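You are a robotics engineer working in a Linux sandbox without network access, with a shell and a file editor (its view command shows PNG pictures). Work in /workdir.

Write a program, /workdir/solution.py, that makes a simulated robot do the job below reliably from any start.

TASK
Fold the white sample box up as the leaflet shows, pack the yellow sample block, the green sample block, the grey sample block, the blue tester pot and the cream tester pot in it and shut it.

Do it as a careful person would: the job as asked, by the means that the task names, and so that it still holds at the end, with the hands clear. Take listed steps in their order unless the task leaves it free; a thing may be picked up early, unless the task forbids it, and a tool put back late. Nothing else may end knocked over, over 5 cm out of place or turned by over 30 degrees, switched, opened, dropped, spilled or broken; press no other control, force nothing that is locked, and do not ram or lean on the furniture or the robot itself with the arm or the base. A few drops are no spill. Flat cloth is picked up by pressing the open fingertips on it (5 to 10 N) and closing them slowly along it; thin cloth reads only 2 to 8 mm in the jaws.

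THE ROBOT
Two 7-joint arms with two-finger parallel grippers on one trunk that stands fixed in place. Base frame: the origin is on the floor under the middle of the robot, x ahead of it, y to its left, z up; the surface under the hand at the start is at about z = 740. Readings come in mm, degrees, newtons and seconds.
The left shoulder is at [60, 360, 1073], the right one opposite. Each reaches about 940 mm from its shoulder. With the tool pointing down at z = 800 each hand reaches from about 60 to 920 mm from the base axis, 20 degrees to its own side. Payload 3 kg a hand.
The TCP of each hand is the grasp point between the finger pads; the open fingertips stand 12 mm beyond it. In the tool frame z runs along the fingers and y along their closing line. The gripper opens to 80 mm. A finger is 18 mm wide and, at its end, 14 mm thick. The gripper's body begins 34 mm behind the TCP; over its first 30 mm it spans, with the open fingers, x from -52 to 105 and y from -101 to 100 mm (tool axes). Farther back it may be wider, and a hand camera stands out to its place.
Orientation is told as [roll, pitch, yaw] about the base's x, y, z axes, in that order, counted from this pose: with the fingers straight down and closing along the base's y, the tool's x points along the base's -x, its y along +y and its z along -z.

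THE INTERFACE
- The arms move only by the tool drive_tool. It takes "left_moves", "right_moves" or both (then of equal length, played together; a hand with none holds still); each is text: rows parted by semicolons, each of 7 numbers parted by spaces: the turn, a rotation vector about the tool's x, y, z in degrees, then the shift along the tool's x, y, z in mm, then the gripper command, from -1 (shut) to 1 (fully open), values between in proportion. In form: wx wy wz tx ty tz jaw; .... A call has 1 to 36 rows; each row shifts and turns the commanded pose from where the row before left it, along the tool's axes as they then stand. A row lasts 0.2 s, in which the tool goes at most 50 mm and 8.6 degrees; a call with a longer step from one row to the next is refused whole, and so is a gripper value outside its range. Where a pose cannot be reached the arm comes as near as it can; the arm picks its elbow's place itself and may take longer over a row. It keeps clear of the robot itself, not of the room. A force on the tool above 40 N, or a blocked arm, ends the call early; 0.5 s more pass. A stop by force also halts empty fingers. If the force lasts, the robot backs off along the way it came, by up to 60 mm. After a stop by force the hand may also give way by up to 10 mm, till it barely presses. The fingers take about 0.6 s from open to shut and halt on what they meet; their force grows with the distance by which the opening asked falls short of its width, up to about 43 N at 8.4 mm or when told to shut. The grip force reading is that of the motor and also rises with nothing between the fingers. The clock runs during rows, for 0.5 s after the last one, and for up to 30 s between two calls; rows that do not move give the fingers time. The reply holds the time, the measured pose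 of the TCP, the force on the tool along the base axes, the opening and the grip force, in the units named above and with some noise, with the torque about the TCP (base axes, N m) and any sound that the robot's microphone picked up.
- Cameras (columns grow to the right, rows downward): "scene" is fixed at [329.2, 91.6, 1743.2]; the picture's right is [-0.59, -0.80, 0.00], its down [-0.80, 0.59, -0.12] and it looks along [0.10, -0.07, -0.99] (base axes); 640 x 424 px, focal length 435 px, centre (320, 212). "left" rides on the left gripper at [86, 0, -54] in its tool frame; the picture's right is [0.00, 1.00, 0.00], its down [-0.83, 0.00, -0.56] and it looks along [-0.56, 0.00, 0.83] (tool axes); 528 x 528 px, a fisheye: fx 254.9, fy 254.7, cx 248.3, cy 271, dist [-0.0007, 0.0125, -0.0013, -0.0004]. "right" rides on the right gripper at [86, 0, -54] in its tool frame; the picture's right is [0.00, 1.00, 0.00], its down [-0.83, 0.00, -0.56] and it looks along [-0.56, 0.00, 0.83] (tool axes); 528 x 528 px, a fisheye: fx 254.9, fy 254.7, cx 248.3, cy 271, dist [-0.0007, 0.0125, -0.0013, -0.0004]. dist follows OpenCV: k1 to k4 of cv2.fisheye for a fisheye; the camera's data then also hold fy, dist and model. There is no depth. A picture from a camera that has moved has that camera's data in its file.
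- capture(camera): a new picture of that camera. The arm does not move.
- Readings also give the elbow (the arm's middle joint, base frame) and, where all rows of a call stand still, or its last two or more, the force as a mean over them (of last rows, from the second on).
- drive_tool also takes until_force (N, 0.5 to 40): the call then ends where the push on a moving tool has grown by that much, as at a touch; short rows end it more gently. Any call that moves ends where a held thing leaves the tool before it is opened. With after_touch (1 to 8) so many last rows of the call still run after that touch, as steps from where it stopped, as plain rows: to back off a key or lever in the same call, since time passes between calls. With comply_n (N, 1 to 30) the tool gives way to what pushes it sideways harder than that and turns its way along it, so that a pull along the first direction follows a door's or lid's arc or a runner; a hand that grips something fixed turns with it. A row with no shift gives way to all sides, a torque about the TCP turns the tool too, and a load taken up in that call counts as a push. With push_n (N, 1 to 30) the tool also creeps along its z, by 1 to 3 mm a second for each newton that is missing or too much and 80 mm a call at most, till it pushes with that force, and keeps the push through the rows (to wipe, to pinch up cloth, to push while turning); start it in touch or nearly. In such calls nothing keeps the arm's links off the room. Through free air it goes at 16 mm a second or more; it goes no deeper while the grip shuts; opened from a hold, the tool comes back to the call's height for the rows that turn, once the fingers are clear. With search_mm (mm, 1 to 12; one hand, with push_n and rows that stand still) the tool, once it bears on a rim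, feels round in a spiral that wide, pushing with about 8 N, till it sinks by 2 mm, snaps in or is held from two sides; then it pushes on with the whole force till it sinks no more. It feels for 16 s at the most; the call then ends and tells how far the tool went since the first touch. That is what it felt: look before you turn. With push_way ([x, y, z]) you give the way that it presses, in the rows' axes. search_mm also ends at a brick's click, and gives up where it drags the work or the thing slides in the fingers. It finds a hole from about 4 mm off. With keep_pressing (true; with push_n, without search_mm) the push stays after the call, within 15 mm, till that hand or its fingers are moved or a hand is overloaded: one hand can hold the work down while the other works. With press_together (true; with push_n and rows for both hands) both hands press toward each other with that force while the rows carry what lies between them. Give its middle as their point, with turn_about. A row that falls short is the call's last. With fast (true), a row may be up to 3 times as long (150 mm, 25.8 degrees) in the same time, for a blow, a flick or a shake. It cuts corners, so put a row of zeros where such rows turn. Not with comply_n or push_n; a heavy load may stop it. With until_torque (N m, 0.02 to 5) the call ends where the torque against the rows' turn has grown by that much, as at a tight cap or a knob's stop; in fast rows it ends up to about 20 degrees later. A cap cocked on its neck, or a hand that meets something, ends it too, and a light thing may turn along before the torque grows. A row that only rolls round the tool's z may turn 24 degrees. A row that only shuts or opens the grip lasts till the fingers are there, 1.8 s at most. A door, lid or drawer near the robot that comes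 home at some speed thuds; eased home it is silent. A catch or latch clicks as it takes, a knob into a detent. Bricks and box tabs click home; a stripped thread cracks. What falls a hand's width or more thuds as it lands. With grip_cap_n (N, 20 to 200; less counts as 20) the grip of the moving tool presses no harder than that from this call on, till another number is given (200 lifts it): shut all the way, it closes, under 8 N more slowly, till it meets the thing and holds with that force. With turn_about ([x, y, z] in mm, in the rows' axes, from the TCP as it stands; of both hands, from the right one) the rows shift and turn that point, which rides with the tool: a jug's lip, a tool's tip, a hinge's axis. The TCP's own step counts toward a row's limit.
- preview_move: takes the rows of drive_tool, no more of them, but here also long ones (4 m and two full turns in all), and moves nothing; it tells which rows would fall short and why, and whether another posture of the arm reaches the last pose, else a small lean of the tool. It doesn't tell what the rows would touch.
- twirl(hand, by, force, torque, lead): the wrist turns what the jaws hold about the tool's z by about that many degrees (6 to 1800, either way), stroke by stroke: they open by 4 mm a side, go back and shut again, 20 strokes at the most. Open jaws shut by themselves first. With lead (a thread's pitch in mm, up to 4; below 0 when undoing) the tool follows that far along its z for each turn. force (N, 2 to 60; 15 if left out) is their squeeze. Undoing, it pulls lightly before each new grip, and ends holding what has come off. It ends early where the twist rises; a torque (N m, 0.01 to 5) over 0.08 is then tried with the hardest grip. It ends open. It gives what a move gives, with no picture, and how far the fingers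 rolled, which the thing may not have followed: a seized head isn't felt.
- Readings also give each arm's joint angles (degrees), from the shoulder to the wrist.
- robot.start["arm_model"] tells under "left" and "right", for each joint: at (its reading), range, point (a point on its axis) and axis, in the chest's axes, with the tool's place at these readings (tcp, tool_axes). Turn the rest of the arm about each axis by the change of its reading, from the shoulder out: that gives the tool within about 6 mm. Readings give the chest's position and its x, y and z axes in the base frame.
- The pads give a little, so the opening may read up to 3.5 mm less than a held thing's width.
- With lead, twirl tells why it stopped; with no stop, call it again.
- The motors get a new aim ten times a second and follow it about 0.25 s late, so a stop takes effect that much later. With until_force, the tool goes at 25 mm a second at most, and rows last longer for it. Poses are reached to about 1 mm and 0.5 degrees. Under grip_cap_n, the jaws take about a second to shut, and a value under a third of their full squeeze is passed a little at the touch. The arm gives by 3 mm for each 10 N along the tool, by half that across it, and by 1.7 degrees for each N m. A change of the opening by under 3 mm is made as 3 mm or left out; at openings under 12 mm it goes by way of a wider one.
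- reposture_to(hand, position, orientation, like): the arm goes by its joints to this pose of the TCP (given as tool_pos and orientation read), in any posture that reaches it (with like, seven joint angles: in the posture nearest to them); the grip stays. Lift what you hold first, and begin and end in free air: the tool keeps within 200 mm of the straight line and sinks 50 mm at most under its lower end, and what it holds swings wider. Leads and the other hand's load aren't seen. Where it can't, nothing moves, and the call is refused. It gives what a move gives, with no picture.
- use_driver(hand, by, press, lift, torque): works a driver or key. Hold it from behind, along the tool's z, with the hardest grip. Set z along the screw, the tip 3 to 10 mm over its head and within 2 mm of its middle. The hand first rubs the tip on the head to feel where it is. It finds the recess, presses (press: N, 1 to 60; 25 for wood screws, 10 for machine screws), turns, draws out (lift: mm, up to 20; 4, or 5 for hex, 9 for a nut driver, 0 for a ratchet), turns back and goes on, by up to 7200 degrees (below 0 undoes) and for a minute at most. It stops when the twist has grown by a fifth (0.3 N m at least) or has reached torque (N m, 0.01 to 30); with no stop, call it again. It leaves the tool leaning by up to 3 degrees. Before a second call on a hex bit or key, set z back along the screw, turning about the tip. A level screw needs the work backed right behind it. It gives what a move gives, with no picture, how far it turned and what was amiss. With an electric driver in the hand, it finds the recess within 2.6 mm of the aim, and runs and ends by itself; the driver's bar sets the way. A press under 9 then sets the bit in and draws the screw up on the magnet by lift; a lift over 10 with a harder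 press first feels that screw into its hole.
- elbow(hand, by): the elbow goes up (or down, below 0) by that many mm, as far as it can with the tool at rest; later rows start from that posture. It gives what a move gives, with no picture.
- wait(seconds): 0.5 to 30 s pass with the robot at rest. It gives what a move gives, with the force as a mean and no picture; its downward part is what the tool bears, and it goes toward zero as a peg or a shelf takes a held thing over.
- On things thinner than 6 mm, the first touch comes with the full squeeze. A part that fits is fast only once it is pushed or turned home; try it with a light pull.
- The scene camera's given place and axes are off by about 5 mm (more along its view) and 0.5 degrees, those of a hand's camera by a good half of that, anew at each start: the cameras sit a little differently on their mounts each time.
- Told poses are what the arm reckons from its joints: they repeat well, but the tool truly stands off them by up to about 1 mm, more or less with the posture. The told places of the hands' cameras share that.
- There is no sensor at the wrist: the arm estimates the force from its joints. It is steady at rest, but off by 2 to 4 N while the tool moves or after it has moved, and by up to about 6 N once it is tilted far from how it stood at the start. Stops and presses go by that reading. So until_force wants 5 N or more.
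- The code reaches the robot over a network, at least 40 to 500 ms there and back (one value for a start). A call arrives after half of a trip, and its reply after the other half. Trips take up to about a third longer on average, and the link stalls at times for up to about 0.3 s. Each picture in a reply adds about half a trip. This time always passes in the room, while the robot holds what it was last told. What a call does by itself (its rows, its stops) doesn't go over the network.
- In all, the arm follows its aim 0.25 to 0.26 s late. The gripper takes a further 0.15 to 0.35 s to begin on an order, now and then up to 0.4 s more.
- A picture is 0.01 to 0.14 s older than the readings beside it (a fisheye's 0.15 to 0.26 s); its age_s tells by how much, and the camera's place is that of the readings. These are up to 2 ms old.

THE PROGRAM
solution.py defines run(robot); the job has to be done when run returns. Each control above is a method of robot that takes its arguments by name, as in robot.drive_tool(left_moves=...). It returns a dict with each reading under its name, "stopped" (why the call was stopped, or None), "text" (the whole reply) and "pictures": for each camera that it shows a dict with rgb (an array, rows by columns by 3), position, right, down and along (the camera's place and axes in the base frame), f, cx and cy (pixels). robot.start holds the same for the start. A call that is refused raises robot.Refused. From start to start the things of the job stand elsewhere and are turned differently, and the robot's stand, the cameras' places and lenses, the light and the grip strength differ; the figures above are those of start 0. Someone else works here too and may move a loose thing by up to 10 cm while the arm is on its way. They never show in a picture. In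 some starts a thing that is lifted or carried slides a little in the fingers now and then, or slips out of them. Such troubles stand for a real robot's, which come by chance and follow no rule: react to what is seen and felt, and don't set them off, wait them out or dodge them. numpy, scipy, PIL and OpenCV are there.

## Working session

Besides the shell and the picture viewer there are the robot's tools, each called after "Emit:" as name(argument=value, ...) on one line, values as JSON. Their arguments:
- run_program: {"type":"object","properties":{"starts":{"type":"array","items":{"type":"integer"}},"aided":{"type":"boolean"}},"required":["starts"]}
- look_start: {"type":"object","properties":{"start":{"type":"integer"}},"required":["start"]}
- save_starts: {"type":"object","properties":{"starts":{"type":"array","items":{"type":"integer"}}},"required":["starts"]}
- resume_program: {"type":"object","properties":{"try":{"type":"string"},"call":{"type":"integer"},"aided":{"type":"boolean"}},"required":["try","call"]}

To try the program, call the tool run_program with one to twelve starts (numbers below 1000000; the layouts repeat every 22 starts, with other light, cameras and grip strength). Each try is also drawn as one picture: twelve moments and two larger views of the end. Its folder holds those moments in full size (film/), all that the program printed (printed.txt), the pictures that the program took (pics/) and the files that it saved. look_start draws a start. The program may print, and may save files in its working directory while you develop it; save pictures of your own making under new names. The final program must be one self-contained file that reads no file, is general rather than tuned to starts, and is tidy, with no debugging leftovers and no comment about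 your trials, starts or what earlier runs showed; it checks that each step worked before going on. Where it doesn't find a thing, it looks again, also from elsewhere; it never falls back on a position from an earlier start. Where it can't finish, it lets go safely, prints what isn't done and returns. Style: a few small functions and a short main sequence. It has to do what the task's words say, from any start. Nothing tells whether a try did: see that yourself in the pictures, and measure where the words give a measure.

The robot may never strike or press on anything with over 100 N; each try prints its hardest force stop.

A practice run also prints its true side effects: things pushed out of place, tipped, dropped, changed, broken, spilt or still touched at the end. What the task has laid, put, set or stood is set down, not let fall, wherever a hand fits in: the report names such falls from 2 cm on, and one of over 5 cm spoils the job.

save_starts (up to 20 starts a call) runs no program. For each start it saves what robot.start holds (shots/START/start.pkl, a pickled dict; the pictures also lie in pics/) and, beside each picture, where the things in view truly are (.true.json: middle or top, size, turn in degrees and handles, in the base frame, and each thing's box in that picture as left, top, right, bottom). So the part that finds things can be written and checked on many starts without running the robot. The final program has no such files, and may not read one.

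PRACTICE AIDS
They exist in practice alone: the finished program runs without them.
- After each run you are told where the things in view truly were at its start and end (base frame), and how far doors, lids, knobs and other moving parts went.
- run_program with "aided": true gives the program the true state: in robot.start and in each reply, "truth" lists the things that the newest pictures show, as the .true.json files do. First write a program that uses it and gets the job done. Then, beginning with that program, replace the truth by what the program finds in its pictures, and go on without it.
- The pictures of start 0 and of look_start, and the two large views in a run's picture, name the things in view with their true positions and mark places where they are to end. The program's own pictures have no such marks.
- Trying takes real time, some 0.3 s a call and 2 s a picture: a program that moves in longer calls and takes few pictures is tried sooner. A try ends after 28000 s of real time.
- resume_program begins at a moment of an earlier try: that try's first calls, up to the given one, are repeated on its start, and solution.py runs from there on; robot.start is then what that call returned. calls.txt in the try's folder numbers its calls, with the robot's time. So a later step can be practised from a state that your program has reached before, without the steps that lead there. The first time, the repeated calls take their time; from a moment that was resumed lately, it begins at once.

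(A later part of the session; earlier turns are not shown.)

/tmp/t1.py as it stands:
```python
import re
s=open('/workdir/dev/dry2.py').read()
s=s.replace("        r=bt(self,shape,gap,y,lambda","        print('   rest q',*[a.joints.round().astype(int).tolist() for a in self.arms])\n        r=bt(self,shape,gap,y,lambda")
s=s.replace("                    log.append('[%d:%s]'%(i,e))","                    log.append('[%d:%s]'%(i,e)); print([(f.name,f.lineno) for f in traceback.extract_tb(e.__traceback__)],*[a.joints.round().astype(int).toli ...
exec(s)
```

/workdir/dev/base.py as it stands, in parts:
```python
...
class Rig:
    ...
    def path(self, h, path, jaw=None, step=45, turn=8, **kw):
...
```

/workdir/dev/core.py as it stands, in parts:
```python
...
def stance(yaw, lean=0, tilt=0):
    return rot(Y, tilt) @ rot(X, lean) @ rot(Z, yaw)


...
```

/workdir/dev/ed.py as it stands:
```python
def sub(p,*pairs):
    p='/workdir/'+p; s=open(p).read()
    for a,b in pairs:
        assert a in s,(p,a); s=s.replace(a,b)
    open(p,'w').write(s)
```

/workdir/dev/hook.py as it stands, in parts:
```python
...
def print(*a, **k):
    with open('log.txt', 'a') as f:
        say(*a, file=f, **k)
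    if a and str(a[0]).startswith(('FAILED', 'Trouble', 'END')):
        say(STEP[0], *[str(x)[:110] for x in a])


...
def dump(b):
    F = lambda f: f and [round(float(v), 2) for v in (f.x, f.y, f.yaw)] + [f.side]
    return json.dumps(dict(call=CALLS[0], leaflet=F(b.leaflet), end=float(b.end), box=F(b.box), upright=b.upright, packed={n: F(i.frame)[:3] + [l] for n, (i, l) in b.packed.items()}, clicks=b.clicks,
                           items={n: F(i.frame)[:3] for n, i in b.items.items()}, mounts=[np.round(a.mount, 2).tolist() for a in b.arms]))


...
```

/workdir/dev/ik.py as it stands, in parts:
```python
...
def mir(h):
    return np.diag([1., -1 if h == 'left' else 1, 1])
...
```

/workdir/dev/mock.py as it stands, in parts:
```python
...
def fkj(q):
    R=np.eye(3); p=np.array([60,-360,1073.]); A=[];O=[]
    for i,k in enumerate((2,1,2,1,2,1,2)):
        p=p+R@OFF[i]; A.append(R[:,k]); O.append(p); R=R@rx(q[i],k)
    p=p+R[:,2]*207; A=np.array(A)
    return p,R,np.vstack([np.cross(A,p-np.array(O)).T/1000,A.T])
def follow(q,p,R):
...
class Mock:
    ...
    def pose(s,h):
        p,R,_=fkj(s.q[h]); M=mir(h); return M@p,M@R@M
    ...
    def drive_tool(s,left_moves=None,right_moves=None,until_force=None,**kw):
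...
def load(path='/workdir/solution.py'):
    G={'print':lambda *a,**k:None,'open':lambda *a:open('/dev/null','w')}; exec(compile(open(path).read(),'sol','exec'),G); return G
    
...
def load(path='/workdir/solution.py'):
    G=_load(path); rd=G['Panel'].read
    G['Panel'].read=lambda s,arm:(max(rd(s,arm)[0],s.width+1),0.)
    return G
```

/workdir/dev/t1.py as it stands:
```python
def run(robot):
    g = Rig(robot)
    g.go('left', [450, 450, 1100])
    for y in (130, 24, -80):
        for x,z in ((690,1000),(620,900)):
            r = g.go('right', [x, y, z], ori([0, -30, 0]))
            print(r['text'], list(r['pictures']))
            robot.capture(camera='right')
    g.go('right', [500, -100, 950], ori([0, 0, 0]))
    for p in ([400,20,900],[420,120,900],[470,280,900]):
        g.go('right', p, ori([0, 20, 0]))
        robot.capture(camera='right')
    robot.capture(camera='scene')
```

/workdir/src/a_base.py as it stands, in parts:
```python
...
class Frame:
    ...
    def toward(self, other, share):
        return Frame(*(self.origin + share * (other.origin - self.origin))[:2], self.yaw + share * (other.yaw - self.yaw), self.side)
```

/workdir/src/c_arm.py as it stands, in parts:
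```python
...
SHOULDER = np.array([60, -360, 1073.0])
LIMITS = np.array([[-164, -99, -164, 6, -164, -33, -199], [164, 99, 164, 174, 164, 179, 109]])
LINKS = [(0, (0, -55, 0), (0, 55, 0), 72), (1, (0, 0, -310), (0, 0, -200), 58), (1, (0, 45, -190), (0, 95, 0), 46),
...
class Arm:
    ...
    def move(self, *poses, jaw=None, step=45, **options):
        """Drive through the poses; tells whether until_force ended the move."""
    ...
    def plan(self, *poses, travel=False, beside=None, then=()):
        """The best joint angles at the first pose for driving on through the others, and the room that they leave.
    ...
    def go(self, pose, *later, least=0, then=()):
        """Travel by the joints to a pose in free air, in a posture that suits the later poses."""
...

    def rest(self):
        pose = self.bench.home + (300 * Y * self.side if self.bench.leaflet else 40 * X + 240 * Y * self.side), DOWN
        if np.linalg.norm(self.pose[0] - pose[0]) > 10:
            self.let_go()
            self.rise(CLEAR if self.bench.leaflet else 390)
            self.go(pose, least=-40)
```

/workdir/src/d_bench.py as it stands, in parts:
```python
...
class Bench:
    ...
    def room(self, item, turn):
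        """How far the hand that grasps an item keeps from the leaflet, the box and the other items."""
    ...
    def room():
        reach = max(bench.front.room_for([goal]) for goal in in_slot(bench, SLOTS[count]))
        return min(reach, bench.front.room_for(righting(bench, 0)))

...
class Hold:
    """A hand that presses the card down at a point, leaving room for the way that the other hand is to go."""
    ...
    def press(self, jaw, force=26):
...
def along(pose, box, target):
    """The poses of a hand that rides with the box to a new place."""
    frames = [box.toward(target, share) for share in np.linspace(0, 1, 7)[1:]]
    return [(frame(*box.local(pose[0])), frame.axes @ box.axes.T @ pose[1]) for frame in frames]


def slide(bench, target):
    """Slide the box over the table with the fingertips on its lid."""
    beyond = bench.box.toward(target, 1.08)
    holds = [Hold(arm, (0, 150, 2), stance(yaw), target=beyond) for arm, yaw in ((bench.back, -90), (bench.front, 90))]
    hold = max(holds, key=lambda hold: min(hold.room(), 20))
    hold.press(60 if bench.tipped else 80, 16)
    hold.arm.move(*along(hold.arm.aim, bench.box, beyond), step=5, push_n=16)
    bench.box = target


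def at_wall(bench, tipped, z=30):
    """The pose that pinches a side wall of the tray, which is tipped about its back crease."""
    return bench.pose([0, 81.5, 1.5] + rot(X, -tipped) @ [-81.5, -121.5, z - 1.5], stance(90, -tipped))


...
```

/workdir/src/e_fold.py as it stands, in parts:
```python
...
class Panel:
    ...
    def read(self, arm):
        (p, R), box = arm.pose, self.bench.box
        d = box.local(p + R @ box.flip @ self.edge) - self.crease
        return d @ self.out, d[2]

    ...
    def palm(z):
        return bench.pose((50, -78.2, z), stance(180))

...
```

```bash
cd /workdir; tail -50 solution.py; ls dev; cat runs/093*/printed.txt | head -40; cat dev/mock.py
```

```text
import json
def run(robot):
    out=[]
    def mv(row,n=1):
        r=robot.drive_tool(left_moves=';'.join([row]*n)); out.append((row,n,r['left_joint angles'],r['stopped']))
    out.append(('',0,robot.start['left_joint angles'],None))
    mv('0 0 -8 0 0 0 1',20)
    for k in range(16):
        mv('0 0 -8 0 0 0 1'); mv('0 0 0 0 0 20 1',3); mv('0 0 0 0 0 -20 1',3)
    json.dump(out,open('q.json','w'))
base.py
cal.py
cam.py
clut.py
collect.py
core.py
dry.py
dry2.py
dry3.py
ed.py
eye.py
fold.py
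hook.py
ik.py
kin.py
leaf.json
map.py
mkt
mock.py
off.py
ov.py
p1.py
p2.py
p3.py
p4.py
p5.py
park.py
q.py
room5.py
room5b.py
room5c.py
sheet.py
shut.py
t1.py
t10.py
t11.py
t12.py
t13.py
t14.py
t15.py
t16.py
t17.py
t18.py
t19.py
t2.py
t20.py
t21.py
t22.py
t23.py
t24.py
t25.py
t26.py
t27.py
t28.py
t29.py
t3.py
t30.py
t3b.py
t4.py
t5.py
t6.py
t7.py
t8.py
t9.py
t_front.py
t_lift.py
tr2.py
trace.py
why.py
"""Kinematic stand-in for the robot: follows rows by pseudo-inverse, records clearances."""
import os, sys, inspect, numpy as np
sys.path[:0]=['/workdir/dev']
from scipy.spatial.transform import Rotation as Rot
from ik import frames, postures, spheres, LIM, mir
DOWN=np.diag([-1.,1,-1])
BOXES=[((-24,-102,-100),(24,102,-34),'body'),((-52,-16,-86),(-22,16,-44),'block'),((22,-22,-80),(105,22,-34),'cam'),((-30,-90,-175),(30,0,-120),'grip')]
def boxpts(lo,hi,s=22):
    ax=[np.linspace(a,b,max(2,int((b-a)/s)+2)) for a,b in zip(lo,hi)]
    P=np.stack(np.meshgrid(*ax),-1).reshape(-1,3); return P[((P==lo)|(P==hi)).sum(1)>=2]
PTS=[boxpts(np.array(a),np.array(b)) for a,b,_ in BOXES]; PN=sum([[n]*len(p) for p,(_,_,n) in zip(PTS,BOXES)],[]); PTS=np.vstack(PTS)
def rx(a,k):
    c,s=np.cos(np.radians(a)),np.sin(np.radians(a))
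    return np.array([[c,0,s],[0,1,0],[-s,0,c]]) if k==1 else np.array([[c,-s,0],[s,c,0],[0,0,1]])
OFF=[(0,0,0),(0,0,0),(0,0,0),(82.5,0,316),(-82.5,0,384),(0,0,0),(-88,0,0)]
def fkj(q):
    R=np.eye(3); p=np.array([60,-360,1073.]); A=[];O=[]
    for i,k in enumerate((2,1,2,1,2,1,2)):
        p=p+R@OFF[i]; A.append(R[:,k]); O.append(p); R=R@rx(q[i],k)
    p=p+R[:,2]*207; A=np.array(A)
    return p,R,np.vstack([np.cross(A,p-np.array(O)).T/1000,A.T])
def follow(q,p,R):
    q=q.copy()
    for _ in range(30):
        p0,R0,J=fkj(q); e=np.r_[(p-p0)/1000,Rot.from_matrix(R@R0.T).as_rotvec()]
        if np.abs(e[:3]).max()<2e-4 and np.abs(e[3:]).max()<1e-3: return q,0
        for _ in range(3):
            d=np.degrees(J.T@np.linalg.solve(J@J.T+1e-5*np.eye(6),e)); d*=min(1,4/np.abs(d).max())
            bad=((q+d<LIM[:,0])|(q+d>LIM[:,1]))
            if not bad.any(): break
            J[:,bad]=0
        q=np.clip(q+d,LIM[:,0],LIM[:,1])
    return q,np.linalg.norm(e[:3])*1000+np.degrees(np.linalg.norm(e[3:]))
def shape(h,q):
    p,R,_=fkj(q); M=mir(h); C,r,n=spheres(h,q)
    return dict(p=M@p,R=M@R,C=C[0],r=r,n=n,P=(p+PTS@R.T)@M)
def boxd(s,P):
    L=(P-s['p'])@s['R']; D=[]
    for lo,hi,_ in BOXES:
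        d=np.maximum(lo-L,L-hi); D.append(np.linalg.norm(np.maximum(d,0),axis=1)+np.minimum(d.max(1),0))
    return np.array(D)
def clear(a,b):
    out=[]; D=np.linalg.norm(a['C'][:,None]-b['C'][None],axis=2)-a['r'][:,None]-b['r']
    i,j=np.unravel_index(D.argmin(),D.shape); arm=(D.min(),a['n'][i]+'/'+b['n'][j])
    for s,t in ((a,b),(b,a)):
        for D,nm in ((boxd(s,t['C'])-t['r'],t['n']),(boxd(s,t['P']),PN)):
            i,j=np.unravel_index(D.argmin(),D.shape); out.append((D.min(),BOXES[i][2]+'/'+nm[j]))
    return arm,min(out)
def leafd(s,leaf):
    (cx,cy),yaw=leaf; R=rx(yaw,2); P=np.vstack([s['C'],s['P'],s['p']]); r=np.r_[s['r'],np.zeros(len(PTS)),12]
    L=(P-[cx,cy,740])@R   # front foot at local y=-96, leaning back to y=+34 at z=265
    u=np.array([0,130,265])/295.2; n=np.array([0,-265,130])/295.2; L=L-[0,-96,0]
    d=np.stack([np.abs(L[:,0])-210,np.abs(L@u-147.6)-147.6,np.abs(L@n+4)-4],1)
    D=np.linalg.norm(np.maximum(d,0),axis=1)+np.minimum(d.max(1),0)-r; i=D.argmin()
    return D[i],(s['n']+PN+['tcp'])[i]
class Mock:
    door=392
    class Refused(Exception): pass
    def __init__(s,ql,qr,leaf=None,depth=1):
        s.q={'left':np.array(ql,float),'right':np.array(qr,float)}; s.w={'left':80,'right':80}; s.leaf=leaf; s.rec={}; s.depth=depth
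        s.sh={h:shape(h,s.q[h]) for h in s.q}; s.cmd={h:s.pose(h) for h in s.q}; s.start=s.reply()
    def pose(s,h):
        p,R,_=fkj(s.q[h]); M=mir(h); return M@p,M@R@M
    def reply(s,stopped=None):
        r={'stopped':stopped,'text':'','time_s':0,'truth':[],'pictures':{}}
        for h in s.q:
            p,R=s.pose(h); r.update({h+'_tool_pos':p.tolist(),h+'_orientation':Rot.from_matrix(R@DOWN).as_euler('xyz',degrees=True).tolist(),h+'_wrist_force':[0,0,0],h+'_ft_torque':[0,0,0],h+'_gripper_width':s.w[h],h+'_joint angles':s.q[h].tolist(),h+'_finger_force':0})
        return r
    def tag(s):
        f=sys._getframe(); st=[]
        while f:
            if f.f_code.co_filename=='sol': st.append(f)
            f=f.f_back
        st=st[::-1]; d=min(s.depth,len(st)-1)
        return '%s:%d %s'%(st[d-1].f_code.co_name,st[d-1].f_lineno,st[d].f_code.co_name)
    def check(s,h,tag,err=0):
        s.sh[h]=shape(h,s.q[h]); q=s.q[h]; arm,hand=clear(s.sh['left'],s.sh['right']); R=s.rec.setdefault(tag,{})
        E=frames(q)[1][0][0]
        v={'arm':arm,'hand':hand,'lim':(np.minimum(q-LIM[:,0],LIM[:,1]-q).min(),h[0]+str(np.minimum(q-LIM[:,0],LIM[:,1]-q).argmin()+1)),'q4':(q[3],h[0]),'q6':(abs(q[5]) if abs(q[4])<45 else 45,h[0]),'err':(-err,h[0])}
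        sh=s.sh[h]; P=np.vstack([sh['C'],sh['P']]); r=np.r_[sh['r'],np.zeros(len(PTS))]; sg=np.sign(s.leaf[1]); vv=((P-[*s.leaf[0],0])@rx(s.leaf[1],2))[:,1]
        v['door']=((np.hypot(np.maximum(0,s.door-sg*P[:,1]),np.maximum(0,np.abs(P[:,0]+90*sg-s.leaf[0][0])-22))-r).min(),h[0]); v['side']=((np.maximum(992-s.door+sg*P[:,1],P[:,2]-740-np.clip(361+vv,130,265))-r).min(),h[0])
        if s.leaf: d,n=leafd(s.sh[h],s.leaf); v['leaf']=(d,h[0]+n)
        if os.environ.get('B') and min(v['door'][0],v['hand'][0])<0: print('  B',tag,h[0],s.pose(h)[0].round(),q.round().astype(int),E.round(),round(v['door'][0]),round(v['hand'][0]),v['hand'][1])
        for k,x in v.items():
            if k not in R or x[0]<R[k][0]: R[k]=(x[0],x[1]+'@'+h[0]+sys._getframe(1).f_code.co_name[0]+'%d'%(s.pose(h)[0][2]-740))
    def drive_tool(s,left_moves=None,right_moves=None,until_force=None,**kw):
        tag=s.tag()
        for h,txt in (('left',left_moves),('right',right_moves)):
            if not txt: continue
            rows=[list(map(float,r.split())) for r in txt.split(';')]; assert len(rows)<=36
            for i,v in enumerate(rows):
                assert np.linalg.norm(v[:3])<=8.6 and np.linalg.norm(v[3:6])<=50,v
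                p,R=s.cmd[h]; s.w[h]=max(3,(v[6]+1)*40)
                if not any(v[:6]): continue
                p,R=s.cmd[h]=p+R@v[3:6],R@Rot.from_rotvec(v[:3],degrees=True).as_matrix(); M=mir(h)
                s.q[h],err=follow(s.q[h],M@p,M@R@M); s.check(h,tag,err)
                if until_force and i>=len(rows)*.55: s.cmd[h]=s.pose(h); return s.reply('touch')
        return s.reply()
    def reposture_to(s,hand,position,orientation,like):
        R=Rot.from_euler('xyz',orientation,degrees=True).as_matrix()@DOWN; Q=postures(hand,np.array(position),R,1); tag=s.tag()
        if not len(Q): s.check(hand,tag,999); s.cmd[hand]=np.array(position),R; return s.reply()
        Q2=Q.copy(); Q2[:,:3]=(Q[:,:3]*[1,-1,1]+[360,180,360])%360-180; Q=np.vstack([Q,Q2]); Q=np.vstack([Q,like]) if np.abs(fkj(np.array(like))[0]-mir(hand)@position).max()<1 else Q
        q0,q1=s.q[hand],Q[np.linalg.norm(Q-like,axis=1).argmin()]
        if os.environ.get('Q'): print('  Q',tag,hand[0],np.round(position).astype(int),q1.round().astype(int))
        if q1[3]>162: print('REFUSED q4',tag)
        for t in np.linspace(0,1,10)[1:]:
            s.q[hand]=q0+(q1-q0)*t; s.check(hand,tag)
        s.cmd[hand]=s.pose(hand); return s.reply()
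    def wait(s,seconds): return s.reply()
    def capture(s,camera): return s.reply()
    def report(s,all=False):
        LIMS={'arm':20,'hand':8,'lim':5,'q4':35,'q6':8,'err':-.5,'leaf':10,'door':10,'side':5}
        for tag,R in s.rec.items():
            t=' '.join('%s %d %s'%(k,*v)+';' for k,v in R.items() if all or v[0]<LIMS[k])
            if t: print('  ',tag,'|',t)
def load(path='/workdir/solution.py'):
    G={'print':lambda *a,**k:None,'open':lambda *a:open('/dev/null','w')}; exec(compile(open(path).read(),'sol','exec'),G); return G
    
_load=load
def load(path='/workdir/solution.py'):
    G=_load(path); rd=G['Panel'].read
    G['Panel'].read=lambda s,arm:(max(rd(s,arm)[0],s.width+1),0.)
    return G
```

```bash
cd /workdir; cat > solution.py <<'EOF'
import json
def run(robot):
    out=[]
    def mv(row,n=1):
        r=robot.drive_tool(left_moves=';'.join([row]*n)); out.append((row,n,r['left_joint angles'],r['stopped']))
    out.append(('',0,robot.start['left_joint angles'],None))
    mv('0 0 8 0 0 0 1',26)
    for k in range(14):
        mv('0 0 8 0 0 0 1'); mv('0 0 0 0 0 20 1',3); mv('0 0 0 0 0 -20 1',3)
    json.dump(out,open('q.json','w'))
EOF
```

```text
(no output)
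```

Emit:
run_program(starts=[0], aided=true)

```text
start 0: the program ran to its end; ended at 53 s after 43 calls; force stops 0; side effects: none; picture: runs/094_start0/film.png
truly, at the start (base frame, mm): white sample box middle [379.0, 91.0, 742.0], turned -19.0 degrees; yellow sample block middle [633.0, 239.0, 749.0], turned 62.0 degrees; white sample box inside top [379.0, 92.0, 743.0], turned -19.0 degrees; green sample block middle [595.0, 147.0, 749.0], turned -93.0 degrees; grey sample block middle [646.0, 64.0, 749.0], turned -69.0 degrees; blue tester pot middle [531.0, -122.0, 749.0], turned 6.0 degrees; cream tester pot middle [524.0, -201.0, 749.0], turned -131.0 degrees; white sample box lid flap middle [477.0, 375.0, 741.0], turned to -0.0 degrees (shut 90.0, open 0.0); leaflet middle [811.0, 24.0, 873.0], turned -94.0 degrees; white sample box right lid wing middle [537.0, 256.0, 741.0], turned to 0.0 degrees (shut 90.0, open 0.0); white sample box lid middle [446.0, 285.0, 741.0], turned to 0.1 degrees (shut 90.0, open 0.0); utility room door lever middle [866.0, -491.0, 1021.0], turned to -0.0 degrees (shut 0.0, open 40.0); white sample box right front ear middle [443.0, -45.0, 742.0], turned to 0.0 degrees (shut 90.0, open 0.0); sprayer pump barrel middle [804.0, 493.0, 815.0], turned -60.0 degrees; white sample box right back ear middle [512.0, 155.0, 742.0], turned to -0.0 degrees (shut 90.0, open 0.0); white sample box left lid wing middle [357.0, 319.0, 741.0], turned to 0.0 degrees (shut 90.0, open 0.0)
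truly, at the end (base frame, mm): white sample box middle [379.0, 91.0, 742.0], turned -19.0 degrees; yellow sample block middle [633.0, 239.0, 749.0], turned 62.0 degrees; white sample box inside top [379.0, 92.0, 743.0], turned -19.0 degrees; green sample block middle [595.0, 147.0, 749.0], turned -93.0 degrees; grey sample block middle [646.0, 64.0, 749.0], turned -69.0 degrees; blue tester pot middle [531.0, -122.0, 749.0], turned 6.0 degrees; cream tester pot middle [524.0, -201.0, 749.0], turned -131.0 degrees; leaflet middle [811.0, 24.0, 873.0], turned -94.0 degrees; utility room door lever middle [866.0, -491.0, 1021.0], turned to -0.0 degrees (shut 0.0, open 40.0); white sample box right front ear middle [443.0, -45.0, 742.0], turned to 0.0 degrees (shut 90.0, open 0.0); white sample box right side middle [478.0, 56.0, 742.0], turned to -0.0 degrees (shut 90.0, open 0.0); white sample box inner wall middle [327.0, -59.0, 742.0], turned to 0.0 degrees (shut 90.0, open 0.0); white sample box wall top middle [336.0, -34.0, 742.0], turned to 0.0 degrees (shut 90.0, open 0.0); white sample box right lid wing middle [537.0, 256.0, 741.0], turned to 0.0 degrees (shut 90.0, open 0.0); white sample box lid flap middle [477.0, 375.0, 741.0], turned to -0.0 degrees (shut 90.0, open 0.0)
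truly, parts that move: white sample box lid flap turns from 90 (shut) to 0 (open) degrees: -0 at the start, -0 to -0 on the way, -0 at the end; white sample box right lid wing turns from 90 (shut) to 0 (open) degrees: 0 at the start, 0 to 0 on the way, 0 at the end; white sample box lid turns from 90 (shut) to 0 (open) degrees: 0.1 at the start, 0.1 to 0.1 on the way, 0.1 at the end; utility room door lever turns from 0 (shut) to 40 (open) degrees: -0 at the start, -0 to -0 on the way, -0 at the end; white sample box right front ear turns from 90 (shut) to 0 (open) degrees: 0 at the start, 0 to 0 on the way, 0 at the end; white sample box right back ear turns from 90 (shut) to 0 (open) degrees: -0 at the start, -0 to -0 on the way, -0 at the end; white sample box left lid wing turns from 90 (shut) to 0 (open) degrees: 0 at the start, 0 to 0 on the way, 0 at the end; white sample box back wall turns from 90 (shut) to 0 (open) degrees: -0.1 at the start, -0.1 to -0.1 on the way, -0.1 at the end
```

```bash
cd /workdir; ./mk; cat > /tmp/t2.py <<'EOF'
import sys,json; sys.path[:0]=['/workdir/dev']
import numpy as np
from mock import *
out=json.load(open('/workdir/runs/094_start0/q.json'))
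q=np.array(out[0][2]); p,R,_=fkj(q); M=mir('left'); P,RR=M@p,M@R@M
for row,n,real,st in out[1:]:
    v=list(map(float,row.split()))
    for _ in range(n):
        P,RR=P+RR@v[3:6],RR@Rot.from_rotvec(v[:3],degrees=True).as_matrix(); q,e=follow(q,M@P,M@RR@M)
    if v[5]<0 or n>3: print(np.round(real).astype(int),np.round(q).astype(int),st)
EOF
python3 /tmp/t2.py
```

```text
[   8   -6   -6  127   -1   60 -206] [   7   -6   -6  127   -1   60 -206] None
[  68  -15  -63  126  -15   61 -204] [  69  -15  -64  126  -16   61 -203] None
[  84  -30  -74  125  -32   67 -199] [  76  -20  -70  126  -21   63 -207] None
[  88  -39  -76  124  -40   72 -201] [  83  -28  -74  125  -30   66 -209] None
[  92  -48  -76  123  -47   77 -204] [  89  -40  -76  124  -40   73 -209] None
[  94  -55  -75  122  -53   83 -209] [  94  -54  -75  122  -52   82 -209] None
[ 102  -76  -70  121  -68  100 -208] [ 102  -75  -70  121  -67   99 -209] None
[ 110  -92  -62  119  -77  116 -209] [ 112  -95  -61  121  -79  118 -209] None
[ 112  -92  -60  118  -77  118 -208] [ 115  -95  -59  124  -76  119 -209] None
[ 113  -93  -58  117  -77  119 -209] [ 119  -95  -56  126  -73  121 -209] None
[ 116  -92  -56  115  -76  122 -209] [ 123  -95  -53  128  -69  124 -209] None
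[ 117  -92  -54  114  -76  124 -209] [ 129  -95  -47  127  -65  128 -209] None
[ 118  -92  -52  112  -75  126 -209] [ 140  -95  -37  119  -60  140 -209] None
[ 121  -92  -49  110  -75  129 -209] [ 163  -95   -4   94  -61  178 -209] None
[ 125  -93  -46  107  -76  133 -209] [ 163  -95   -4   95  -53  178 -209] None/workdir/dev/mock.py:28: RuntimeWarning: divide by zero encountered in scalar divide
  d=np.degrees(J.T@np.linalg.solve(J@J.T+1e-5*np.eye(6),e)); d*=min(1,4/np.abs(d).max())
```

```bash
cd /workdir; python3 - <<'EOF'
import sys; sys.path.insert(0,'/workdir/dev')
from ed import sub
sub('src/c_arm.py',("-33, -199]","-33, -190]"))
EOF
N=4 W=700 ./dall 12 1 5 13 20 7
```

```text
ROOM 2 fold_side right 7 ball14 take pred 6 [22, 1, -3, 137, 0, 42, -179] [21, 28, -1, 136, 2, 16, -181]
ROOM 18 shut left 4 ball4 shut pred 3 [48, 18, -29, 120, 41, 42, -92] [52, 72, -20, 51, 42, 48, -60]
1:(262,-73)28/11 2:(153,-116)18/1 3:(183,-96)34/1 4:(183,-96)18/1 5:(183,-96)28/1 6:(203,-93)24/3 8:(188,-261)39/1 9:(188,-261)27/1 10:(252,-337)28/25 11:(133,-343)25/24 12:(193,-261)38/1 13:(247,-211)57/1 13:(247,-211)57/1 14:(247,-211)36/1 14:(247,-211)36/1 15:(247,-211)57/1 [15:the grey sample block cannot be carried to the box] 15:(247,-211)57/1 [15:the grey sample block cannot be carried to the box] 15:(247,-211)57/1 15:(247,-211)57/1 16:(247,-211)32/1 17:(247,-211)57/1 17:(247,-211)57/1 18:(188,-211)32/1
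12 side 1 leaf [447, -2, 98.0] ok {'shift': 14, 'slide': 8, 'carry_tray': 3}
   0 get_ready/rest | door 0 l@lr376;
   2 fold_side/take | leaf 8 rplate@rd19;
   15 pack/take | hand -14 cam/l7@rr202;
   15 pack/put | leaf 4 lbody@ld64;
1:(264,22)25/3 [1:the left arm has no room] 1:(244,-16)-1/49 2:(154,23)25/1 3:(184,3)37/1 4:(184,3)19/1 5:(184,3)33/1 6:(184,3)19/1 8:(189,168)32/1 9:(189,168)40/1 10:(254,167)32/3 11:(154,168)33/1 12:(194,168)33/1 13:(249,118)38/1 13:(249,118)38/1 14:(249,118)38/1 15:(249,118)38/1 16:(249,118)38/1 17:(249,118)38/1 18:(189,118)34/1
1 side -1 leaf [452, 125, 85.0] ok {'shift': 9, 'slide': 8, 'carry_tray': 3}
   2 fold_side/take | leaf 4 rcam@rd19;
   2 fold_side/put | leaf 8 lbody@ld64;
ROOM 2 fold_side right 2 ball9 put pred 11 [-10, 63, 76, 89, -63, 78, -115] [-49, 72, 62, 98, -74, 61, -148]
ROOM 8 raise_back left -5 ball0 slide pred -2 [19, 30, 2, 94, -1, 56, -60] [31, 75, 2, 44, -2, 61, -49]
1:(262,65)22/41 2:(133,20)11/52 3:(143,-41)29/5 4:(183,-36)18/1 5:(163,-38)30/2 6:(203,-33)26/3 8:(208,-198)30/3 [8:the left arm has no room] 8:(208,-198)30/3 9:(188,-201)32/1 10:(252,-198)20/3 11:(153,-201)20/1 12:(193,-201)30/1 13:(247,-151)38/1 14:(247,-151)35/1 15:(247,-151)19/1 15:(247,-151)19/1 16:(247,-151)36/1 17:(247,-151)31/1 18:(188,-151)33/1
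5 side 1 leaf [502, 42, 98.0] ok {'shift': 9, 'slide': 10, 'carry_tray': 3}
   0 get_ready/tour | arm 11 plate/l7@rr398;
   1 fold_side/overbend | arm 19 plate/l7@rd75;
   2 fold_side/put | side 2 r@rd19;
   8 raise_back/slide | leaf 8 lelbow@ld11;
1:(264,-85)19/3 2:(154,-86)26/1 3:(184,-66)29/1 4:(184,-66)19/1 5:(184,-66)30/1 6:(184,-66)19/1 8:(189,-231)19/1 9:(189,-231)27/1 10:(254,-230)20/3 11:(154,-271)18/4 12:(194,-231)45/1 13:(249,-181)59/1 14:(249,-181)57/1 15:(249,-181)36/1 15:(249,-181)36/1 16:(249,-181)32/1 16:(249,-181)32/1 17:(249,-181)35/1 17:(249,-181)35/1 18:(189,-181)34/1
13 side 1 leaf [445, 39, 92.0] ok {'shift': 8, 'slide': 7, 'carry_tray': 3}
   5 fold_ear/fold_ear | door 9 l@ld99;
   16 pack/put | leaf 9 lbody@ld64;
1:(264,-25)30/3 2:(154,-26)25/1 3:(184,-6)30/1 4:(184,-6)30/1 5:(184,-6)31/1 6:(184,-6)19/1 8:(189,-131)19/7 9:(189,-171)32/1 10:(254,-170)22/3 11:(154,-171)27/1 12:(194,-171)37/1 13:(249,-121)38/1 13:(249,-121)38/1 14:(249,-121)33/1 14:(249,-121)33/1 15:(249,-121)35/1 16:(249,-121)37/1 17:(249,-121)35/1 17:(249,-121)35/1 18:(189,-121)34/1
20 side 1 leaf [447, 149, 93.0] ok {'shift': 7, 'slide': 7, 'carry_tray': 3}
   18 shut/rest | side 2 r@rd126;
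1:(259,25)30/1 2:(259,25)25/1 3:(259,5)28/1 4:(259,5)28/1 5:(259,5)32/1 6:(259,5)35/1 8:(259,170)30/1 9:(259,170)40/1 10:(259,170)30/1 11:(259,170)31/1 12:(259,170)45/1 13:(259,120)30/1 14:(259,120)30/1 15:(259,120)30/1 16:(259,120)30/1 17:(259,120)30/1 18:(259,120)31/1
7 side -1 leaf [709, 98, -92] ok {'shift': 3, 'slide': 2, 'carry_tray': 2}
   4 fold_ear/fold_ear | lim 0 l3@ld46; q6 0 l@ld46;
```

```bash
cd /workdir; python3 - <<'EOF'
import sys; sys.path.insert(0,'/workdir/dev')
from ed import sub
s=open('src/d_bench.py').read()
a=s.index('def slide('); b=s.index('def at_wall(')
s=s[:a]+'''def slide(bench, target):
    """Slide the box with the fingertips on its lid, which slip a little; where the arms lack room, go half the way."""
    box = bench.box
    options = [(Hold(arm, (0, 150, 2), stance(yaw), target=box.toward(target, 1.08 * share)), share)
               for share in (1, .5) for arm, yaw in ((bench.back, -90), (bench.front, 90))]
    hold, share = max(options, key=lambda option: min(option[0].room(), 20) + 16 * option[1])
    hold.press(60 if bench.tipped else 80, 16)
    hold.arm.move(*along(hold.arm.aim, box, hold.target), step=5, push_n=16)
    bench.box = box.toward(target, share)


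'''+s[b:]
open('src/d_bench.py','w').write(s)
EOF
LAST=1 V=1 Q=1 python3 /tmp/t1.py 1 2>&1 | cut -c1-300 | grep -v '^      q' | head -50
```

```text
  Q 0 get_ready/rest r [ 640 -240 1130] [  0   6  12 103  -1  72  13]
  Q 0 get_ready/rest l [ 640  240 1130] [ 68  11 -61 102  10  72   5]
  Q 0 get_ready/rest l [ 690  298 1130] [ 0 13  6 92 -2 74  7]
  Q 0 get_ready/rest r [ 690 -302 1130] [124 -46 -92  89 -46  89  32]
  Q 0 get_ready/tour l [ 640    6 1060] [  1  29  38  87 -18  71  42]
  Q 0 get_ready/tour l [ 640    6 1060] [  1  29  38  87 -18  71 -38]
  Q 0 get_ready/tour l [ 640    6 1060] [   1   29   38   87  -18   71 -118]
  Q 0 get_ready/rest l [ 690  298 1130] [ 0 13  6 92 -2 74  7]
  Q 0 get_ready/tour r [ 640    6 1060] [-15  46  70  83 -43  81  55]
  Q 0 get_ready/tour r [ 640    6 1060] [-19  60  85  81 -60  90 -19]
  Q 0 get_ready/tour r [ 640    6 1060] [-19  60  85  81 -60  90 -99]
  Q 0 get_ready/rest r [ 690 -302 1130] [-56  46  88  89 -46  89  32]
   rest q [0, 13, 6, 92, -2, 74, 7] [-56, 46, 88, 89, -46, 89, 32]
  1:(264,22)25/3 3s
  1 fold_side green left 270 [ 523.    6. -103.] -> [ 467. -274.  760.]
  Q 1 fold_side/take l [523   6 950] [  68   17  -32  119   12   48 -164]
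  Q 1 fold_side/rest l [ 690  298 1130] [ 66  53 -93  89  53  93 -24]
  Q 1 fold_side/slide r [693 -80 950] [-23  54  65  88 -51  71 -24]
  Q 1 fold_side/rest r [ 690 -302 1130] [-56  46  88  89 -46  89  32]
   left [745.  87. 950.] [180, 184, 180] hand [280, 195, 280]
     q [ 38  43 -24  77  23  63 -86] el [ 293  221 1254]
     q [-132  -47  140   76   36   67  -91] el [ 283  190 1240]
     now [-56.  46.  88.  89. -46.  89.  32.]
     holder [  6  42  20  78  -9  61 -69]
   right [564. -40. 950.] [350, 346, 364, 208, 314, 324] hand [129, 34, 30, 117, 92, 151]
     q [-39  43  73 119 -38  46 -31] el [ 290 -443 1289]
     q [-108  -20  136  119   39   47  -82] el [ 166 -222 1350] lim@2=24
[('dry', 69), ('fold_side', 1044), ('press', 851), ('approach', 426), ('go2', 53), ('go2', 17), ('go', 413)] [66, 53, -93, 89, 53, 93, -24] [-56, 46, 88, 89, -46, 89, 32]
   rest q [66, 53, -93, 89, 53, 93, -24] [-56, 46, 88, 89, -46, 89, 32]
  1:(244,-16)-1/49 31s
  1 fold_side grey  left 0 [545. 124.  68.] -> [ 484. -215.  760.]
  Q 1 fold_side/take l [545 124 950] [102  39 -81 125  47  58  62]
  Q 1 fold_side/rest l [ 690  298 1130] [ 0 13  6 92 -2 74  7]
  Q 1 fold_side/slide r [ 695 -127  950] [-29  50  64  93 -48  68 -39]
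  Q 1 fold_side/rest r [ 690 -302 1130] [-56  46  88  89 -46  89  32]
  Q 1 fold_side/fold_side r [710 -87 950] [-20  48  55  88 -38  63 -43]
  Q 1 fold_side/fold_up l [553  71 950] [  0  13  28 124  13  42 -77]
  Q 1 fold_side/rest l [ 690  298 1130] [ 0 13  6 92 -2 74  7]
  Q 1 fold_side/rest r [ 690 -302 1130] [-56  46  88  89 -46  89  32]
1:(264,22)25/3 [1:the left arm has no room] 1:(244,-16)-1/49
1 side -1 leaf [452, 125, 85.0] ok {'shift': 2, 'slide': 2, 'carry_tray': 0}
```

```bash
cd /workdir; cat > /tmp/t3.py <<'EOF'
import sys,json,pickle,glob; sys.path[:0]=['.','dev']
import numpy as np
from mock import Mock
G={}; exec(''.join(open(f).read() for f in sorted(glob.glob('src/[a-e]_*.py'))),G)
m=Mock([66, 53, -93, 89, 53, 93, -24],[-56, 46, 88, 89, -46, 89, 32]); b=G['Bench'](m); b.leaflet=G['Frame'](452,125,85); b.end=490
a=b.arms[0]; print(a.pose[0]); print(a.plan(a.pose,travel=True))
for goal in ([0,13,6,92,-2,74,7],[6,42,20,78,-9,61,-69]):
  for t in np.linspace(0,1,6):
    q=(a.joints+(np.array(goal)-a.joints)*t)[None]; l,h=(p@a.mirror for p in G['balls'](q))
    print(q.round(),a.room(q,b.arms[1].joints).round(),l[0,2].round(),h[0].mean(0).round(),h[0,:,2].min().round())
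EOF
python3 /tmp/t3.py
```

```text
[ 689.62313243  303.82805496 1129.2810754 ]
(array([ 53.68336241,  21.90458911, -57.88036623,  92.1399195 ,
        18.95998056,  76.53678449,  -5.8       ]), np.float64(35.48250290440819))
[[ 66.  53. -93.  89.  53.  93. -24.]] [101.] [ 237.  165. 1267.] [ 685.  304. 1195.] 1117.0
[[ 53.  45. -73.  90.  42.  89. -18.]] [97.] [ 268.  216. 1280.] [ 693.  356. 1108.] 1027.0
[[ 40.  37. -53.  90.  31.  85. -12.]] [93.] [ 279.  265. 1296.] [ 691.  370. 1064.] 982.0
[[ 26.  29. -34.  91.  20.  82.  -5.]] [90.] [ 271.  306. 1316.] [ 692.  358. 1070.] 987.0
[[ 13.  21. -14.  91.   9.  78.   1.]] [77.] [ 248.  336. 1339.] [ 694.  334. 1121.] 1038.0
[[ 0. 13.  6. 92. -2. 74.  7.]] [71.] [ 211.  351. 1362.] [ 687.  302. 1204.] 1125.0
[[ 66.  53. -93.  89.  53.  93. -24.]] [101.] [ 237.  165. 1267.] [ 685.  304. 1195.] 1117.0
[[ 54.  51. -70.  87.  41.  87. -33.]] [95.] [ 277.  193. 1251.] [ 709.  314. 1067.] 987.0
[[ 42.  49. -48.  85.  28.  80. -42.]] [88.] [ 304.  222. 1240.] [715. 292. 973.] 891.0
[[ 30.  46. -25.  82.  16.  74. -51.]] [82.] [ 320.  250. 1237.] [720. 239. 927.] 839.0
[[ 18.  44.  -3.  80.   3.  67. -60.]] [75.] [ 327.  277. 1242.] [731. 169. 938.] 850.0
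[[  6.  42.  20.  78.  -9.  61. -69.]] [69.] [ 325.  304. 1256.] [ 745.   99. 1011.] 933.0
```

```bash
cd /workdir; grep -H "Trouble" runs/09[12]*/log.txt runs/08[1-9]*/log.txt runs/07[5-9]*/log.txt | cut -c1-330 | grep -v "tabs did not\|did not fold"; grep -l "no way there" runs/*/log.txt
```

```text
runs/091_start10/log.txt:Trouble: it found no way there; nothing moved
runs/091_start10/log.txt:Trouble: the right arm was held up
runs/091_start20/log.txt:Trouble: the left arm was held up
runs/091_start3/log.txt:Trouble: the right arm was held up
runs/091_start9/log.txt:Trouble: the grey sample block was not grasped
runs/092_start1002/log.txt:Trouble: the left arm was held up
runs/092_start1002/log.txt:Trouble: the left arm was held up
runs/092_start1002/log.txt:Trouble: the left arm was held up
runs/092_start1002/log.txt:Trouble: the right arm was held up
runs/092_start1002/log.txt:Trouble: the left arm was held up
runs/092_start1002/log.txt:Trouble: the grey sample block is not where it was
runs/092_start1003/log.txt:Trouble: the left arm was held up
runs/092_start1005/log.txt:Trouble: the fingers came down on the yellow sample block
runs/092_start1005/log.txt:Trouble: the right arm was held up
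runs/092_start1017/log.txt:Trouble: the right arm has no room
runs/092_start1017/log.txt:Trouble: the left arm was held up
runs/092_start1017/log.txt:Trouble: the box has been moved
runs/081_start0/log.txt:Trouble: the right arm was held up
runs/081_start0/log.txt:Trouble: the left arm was held up
runs/081_start10/log.txt:Trouble: it found no way there; nothing moved
runs/081_start10/log.txt:Trouble: the green sample block was not grasped
runs/081_start10/log.txt:Trouble: the left arm was held up
runs/081_start10/log.txt:Trouble: the right arm was held up
runs/081_start10/log.txt:Trouble: the left arm was held up
runs/081_start21/log.txt:Trouble: the grey sample block was not grasped
runs/081_start21/log.txt:Trouble: the left arm was held up
runs/081_start21/log.txt:Trouble: the right arm was held up
runs/081_start21/log.txt:Trouble: the left arm was held up
runs/081_start21/log.txt:Trouble: the right arm was held up
runs/081_start5/log.txt:Trouble: the right arm has no room
runs/083_start10/log.txt:Trouble: it found no way there; nothing moved
runs/083_start18/log.txt:Trouble: the left arm was held up
runs/083_start18/log.txt:Trouble: the grey sample block is not where it was
runs/083_start18/log.txt:Trouble: the grey sample block is not to be seen
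runs/083_start18/log.txt:Trouble: the grey sample block is not to be seen
runs/083_start20/log.txt:Trouble: the box is not to be seen
runs/083_start20/log.txt:Trouble: the box is not to be seen
runs/083_start20/log.txt:Trouble: the box is not to be seen
runs/083_start20/log.txt:Trouble: the box is not to be seen
runs/084_start10/log.txt:Trouble: the right arm was held up
runs/084_start10/log.txt:Trouble: the right arm has no room
runs/084_start18/log.txt:Trouble: the cream tester pot is not where it was
runs/084_start18/log.txt:Trouble: the fingers came down on the cream tester pot
runs/084_start18/log.txt:Trouble: the fingers came down on the cream tester pot
runs/084_start21/log.txt:Trouble: the right arm was held up
runs/084_start21/log.txt:Trouble: the left arm was held up
runs/075_start1/log.txt:Trouble: the fingers came down on the yellow sample block
runs/075_start1/log.txt:Trouble: a sample slipped out of the fingers
runs/075_start1/log.txt:Trouble: a sample slipped out of the fingers
runs/075_start1/log.txt:Trouble: a sample came down on something
runs/075_start1/log.txt:Trouble: a sample came down on something
runs/075_start1/log.txt:Trouble: a sample came down on something
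runs/075_start1/log.txt:Trouble: a sample came down on something
runs/075_start1/log.txt:Trouble: a sample came down on something
runs/075_start12/log.txt:Trouble: the fingers came down on the grey sample block
runs/075_start12/log.txt:Trouble: the fingers came down on the grey sample block
runs/075_start12/log.txt:Trouble: the fingers came down on the grey sample block
runs/075_start12/log.txt:Trouble: the fingers came down on the grey sample block
runs/075_start12/log.txt:Trouble: the fingers came down on the grey sample block
runs/075_start13/log.txt:Trouble: the left arm was held up
runs/075_start13/log.txt:Trouble: the front wall is not between the fingers
runs/075_start13/log.txt:Trouble: a sample slipped out of the fingers
runs/075_start5/log.txt:Trouble: the right arm has no room
runs/075_start5/log.txt:Trouble: the left arm has no room
runs/075_start5/log.txt:Trouble: the left arm has no room
runs/075_start5/log.txt:Trouble: the left arm has no room
runs/075_start5/log.txt:Trouble: the left arm has no room
runs/075_start5/log.txt:Trouble: the left arm has no room
runs/076_start1/log.txt:Trouble: a sample slipped out of the fingers
runs/077_start0/log.txt:Trouble: the front wall is not between the fingers
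runs/077_start0/log.txt:Trouble: the right arm was held up
runs/077_start11/log.txt:Trouble: the fingers came down on the grey sample block
runs/077_start11/log.txt:Trouble: no block can be carried to the box
runs/077_start11/log.txt:Trouble: no block can be carried to the box
runs/077_start16/log.txt:Trouble: the front wall is not between the fingers
runs/077_start5/log.txt:Trouble: the right arm has no room
runs/077_start5/log.txt:Trouble: the front wall is not between the fingers
runs/077_start5/log.txt:Trouble: the left arm was held up
runs/079_start10/log.txt:Trouble: it found no way there; nothing moved
runs/079_start10/log.txt:Trouble: the front wall is not between the fingers
runs/079_start10/log.txt:Trouble: the box is not to be seen
runs/079_start10/log.txt:Trouble: the box is not to be seen
runs/079_start10/log.txt:Trouble: the left arm was held up
runs/079_start14/log.txt:Trouble: a sample slipped out of the fingers
runs/079_start20/log.txt:Trouble: the left arm was held up
runs/079_start20/log.txt:Trouble: the left arm was held up
runs/079_start20/log.txt:Trouble: the right arm was held up
runs/079_start21/log.txt:Trouble: the front wall is not between the fingers
runs/079_start21/log.txt:Trouble: the left arm was held up
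runs/079_start21/log.txt:Trouble: the left arm was held up
runs/079_start21/log.txt:Trouble: the front wall is not between the fingers
runs/079_start21/log.txt:Trouble: the front wall is not between the fingers
runs/079_start4/log.txt:Trouble: the cream tester pot was not grasped
runs/079_start6/log.txt:Trouble: no pot can be carried to the box
runs/079_start10/log.txt
runs/081_start10/log.txt
runs/083_start10/log.txt
runs/091_start10/log.txt
```

```bash
cd /workdir; python3 - <<'EOF'
import sys; sys.path.insert(0,'/workdir/dev')
from ed import sub
sub('src/c_arm.py',("""    def rest(self):
        pose =""","""    def rest(self):
        \"\"\"Go home; when a step is begun again, also ease out of an awkward posture there.\"\"\"
        pose ="""),
("""            self.go(pose, least=-40)
""","""            self.go(pose, least=-40)
        elif self.bench.attempt and np.abs(self.plan(pose, travel=True)[0] - self.joints).max() > 30:
            with suppress(Trouble, self.robot.Refused):
                self.go(pose)
"""))
EOF
(LAST=2 V=1 python3 dev/dry2.py 1 2>&1 | grep -v '^      q' | tail -8 | cut -c1-300) & (LAST=9 python3 dev/dry2.py 5 2>&1 | tail -8 | cut -c1-300); wait; ./mk
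```

```text
     q [-108  -20  136  119   39   47  -82] el [ 166 -222 1350] lim@2=24
  1:(264,22)25/3 3s
  2:(154,23)25/1 1s
  2 fold_side yello right 270 [ 447. -153. -168.] -> [ 535. -326.  760.]
  2 fold_side green right 90 [ 467. -274.  -95.] -> [ 459. -369.  760.]
  2 fold_side grey  left 90 [545. 124.  68.] -> [ 465. -298.  760.]
1:(264,22)25/3 [1:the left arm has no room] 1:(264,22)25/3 2:(154,23)25/1
1 side -1 leaf [452, 125, 85.0] ok {'shift': 4, 'slide': 2, 'carry_tray': 0}
ROOM 1 fold_side right 7 ball0 overbend pred 6 [-31, 60, 75, 98, -48, 64, -43] [-18, 73, 58, 95, -63, 45, -37]
ROOM 2 fold_side right 2 ball9 put pred 11 [-10, 63, 76, 89, -63, 78, -115] [-49, 72, 62, 98, -74, 61, -148]
1:(262,65)22/41 2:(133,20)11/52 3:(143,-41)29/5 4:(183,-36)18/1 5:(163,-38)30/2 6:(203,-33)26/3 8:(208,-198)30/3 9:(188,-201)32/1
5 side 1 leaf [502, 42, 98.0] ok {'shift': 8, 'slide': 8, 'carry_tray': 0}
   0 get_ready/tour | arm 11 plate/l7@rr398;
   1 fold_side/overbend | arm 19 plate/l7@rd75;
   2 fold_side/put | side 2 r@rd19;
```

```bash
cd /workdir; python3 - <<'EOF'
import sys; sys.path.insert(0,'/workdir/dev')
from ed import sub
sub('src/c_arm.py',(" and np.abs(self.plan(pose, travel=True)[0] - self.joints).max() > 30:",":"))
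EOF
LAST=1 python3 dev/dry2.py 1 2>&1 | tail -2 | cut -c1-300; ./mk; cp -r src bak/src_ctx14a
```

```text
1:(264,22)25/3 [1:the left arm has no room] 1:(264,22)25/3
1 side -1 leaf [452, 125, 85.0] ok {'shift': 1, 'slide': 1, 'carry_tray': 0}
```

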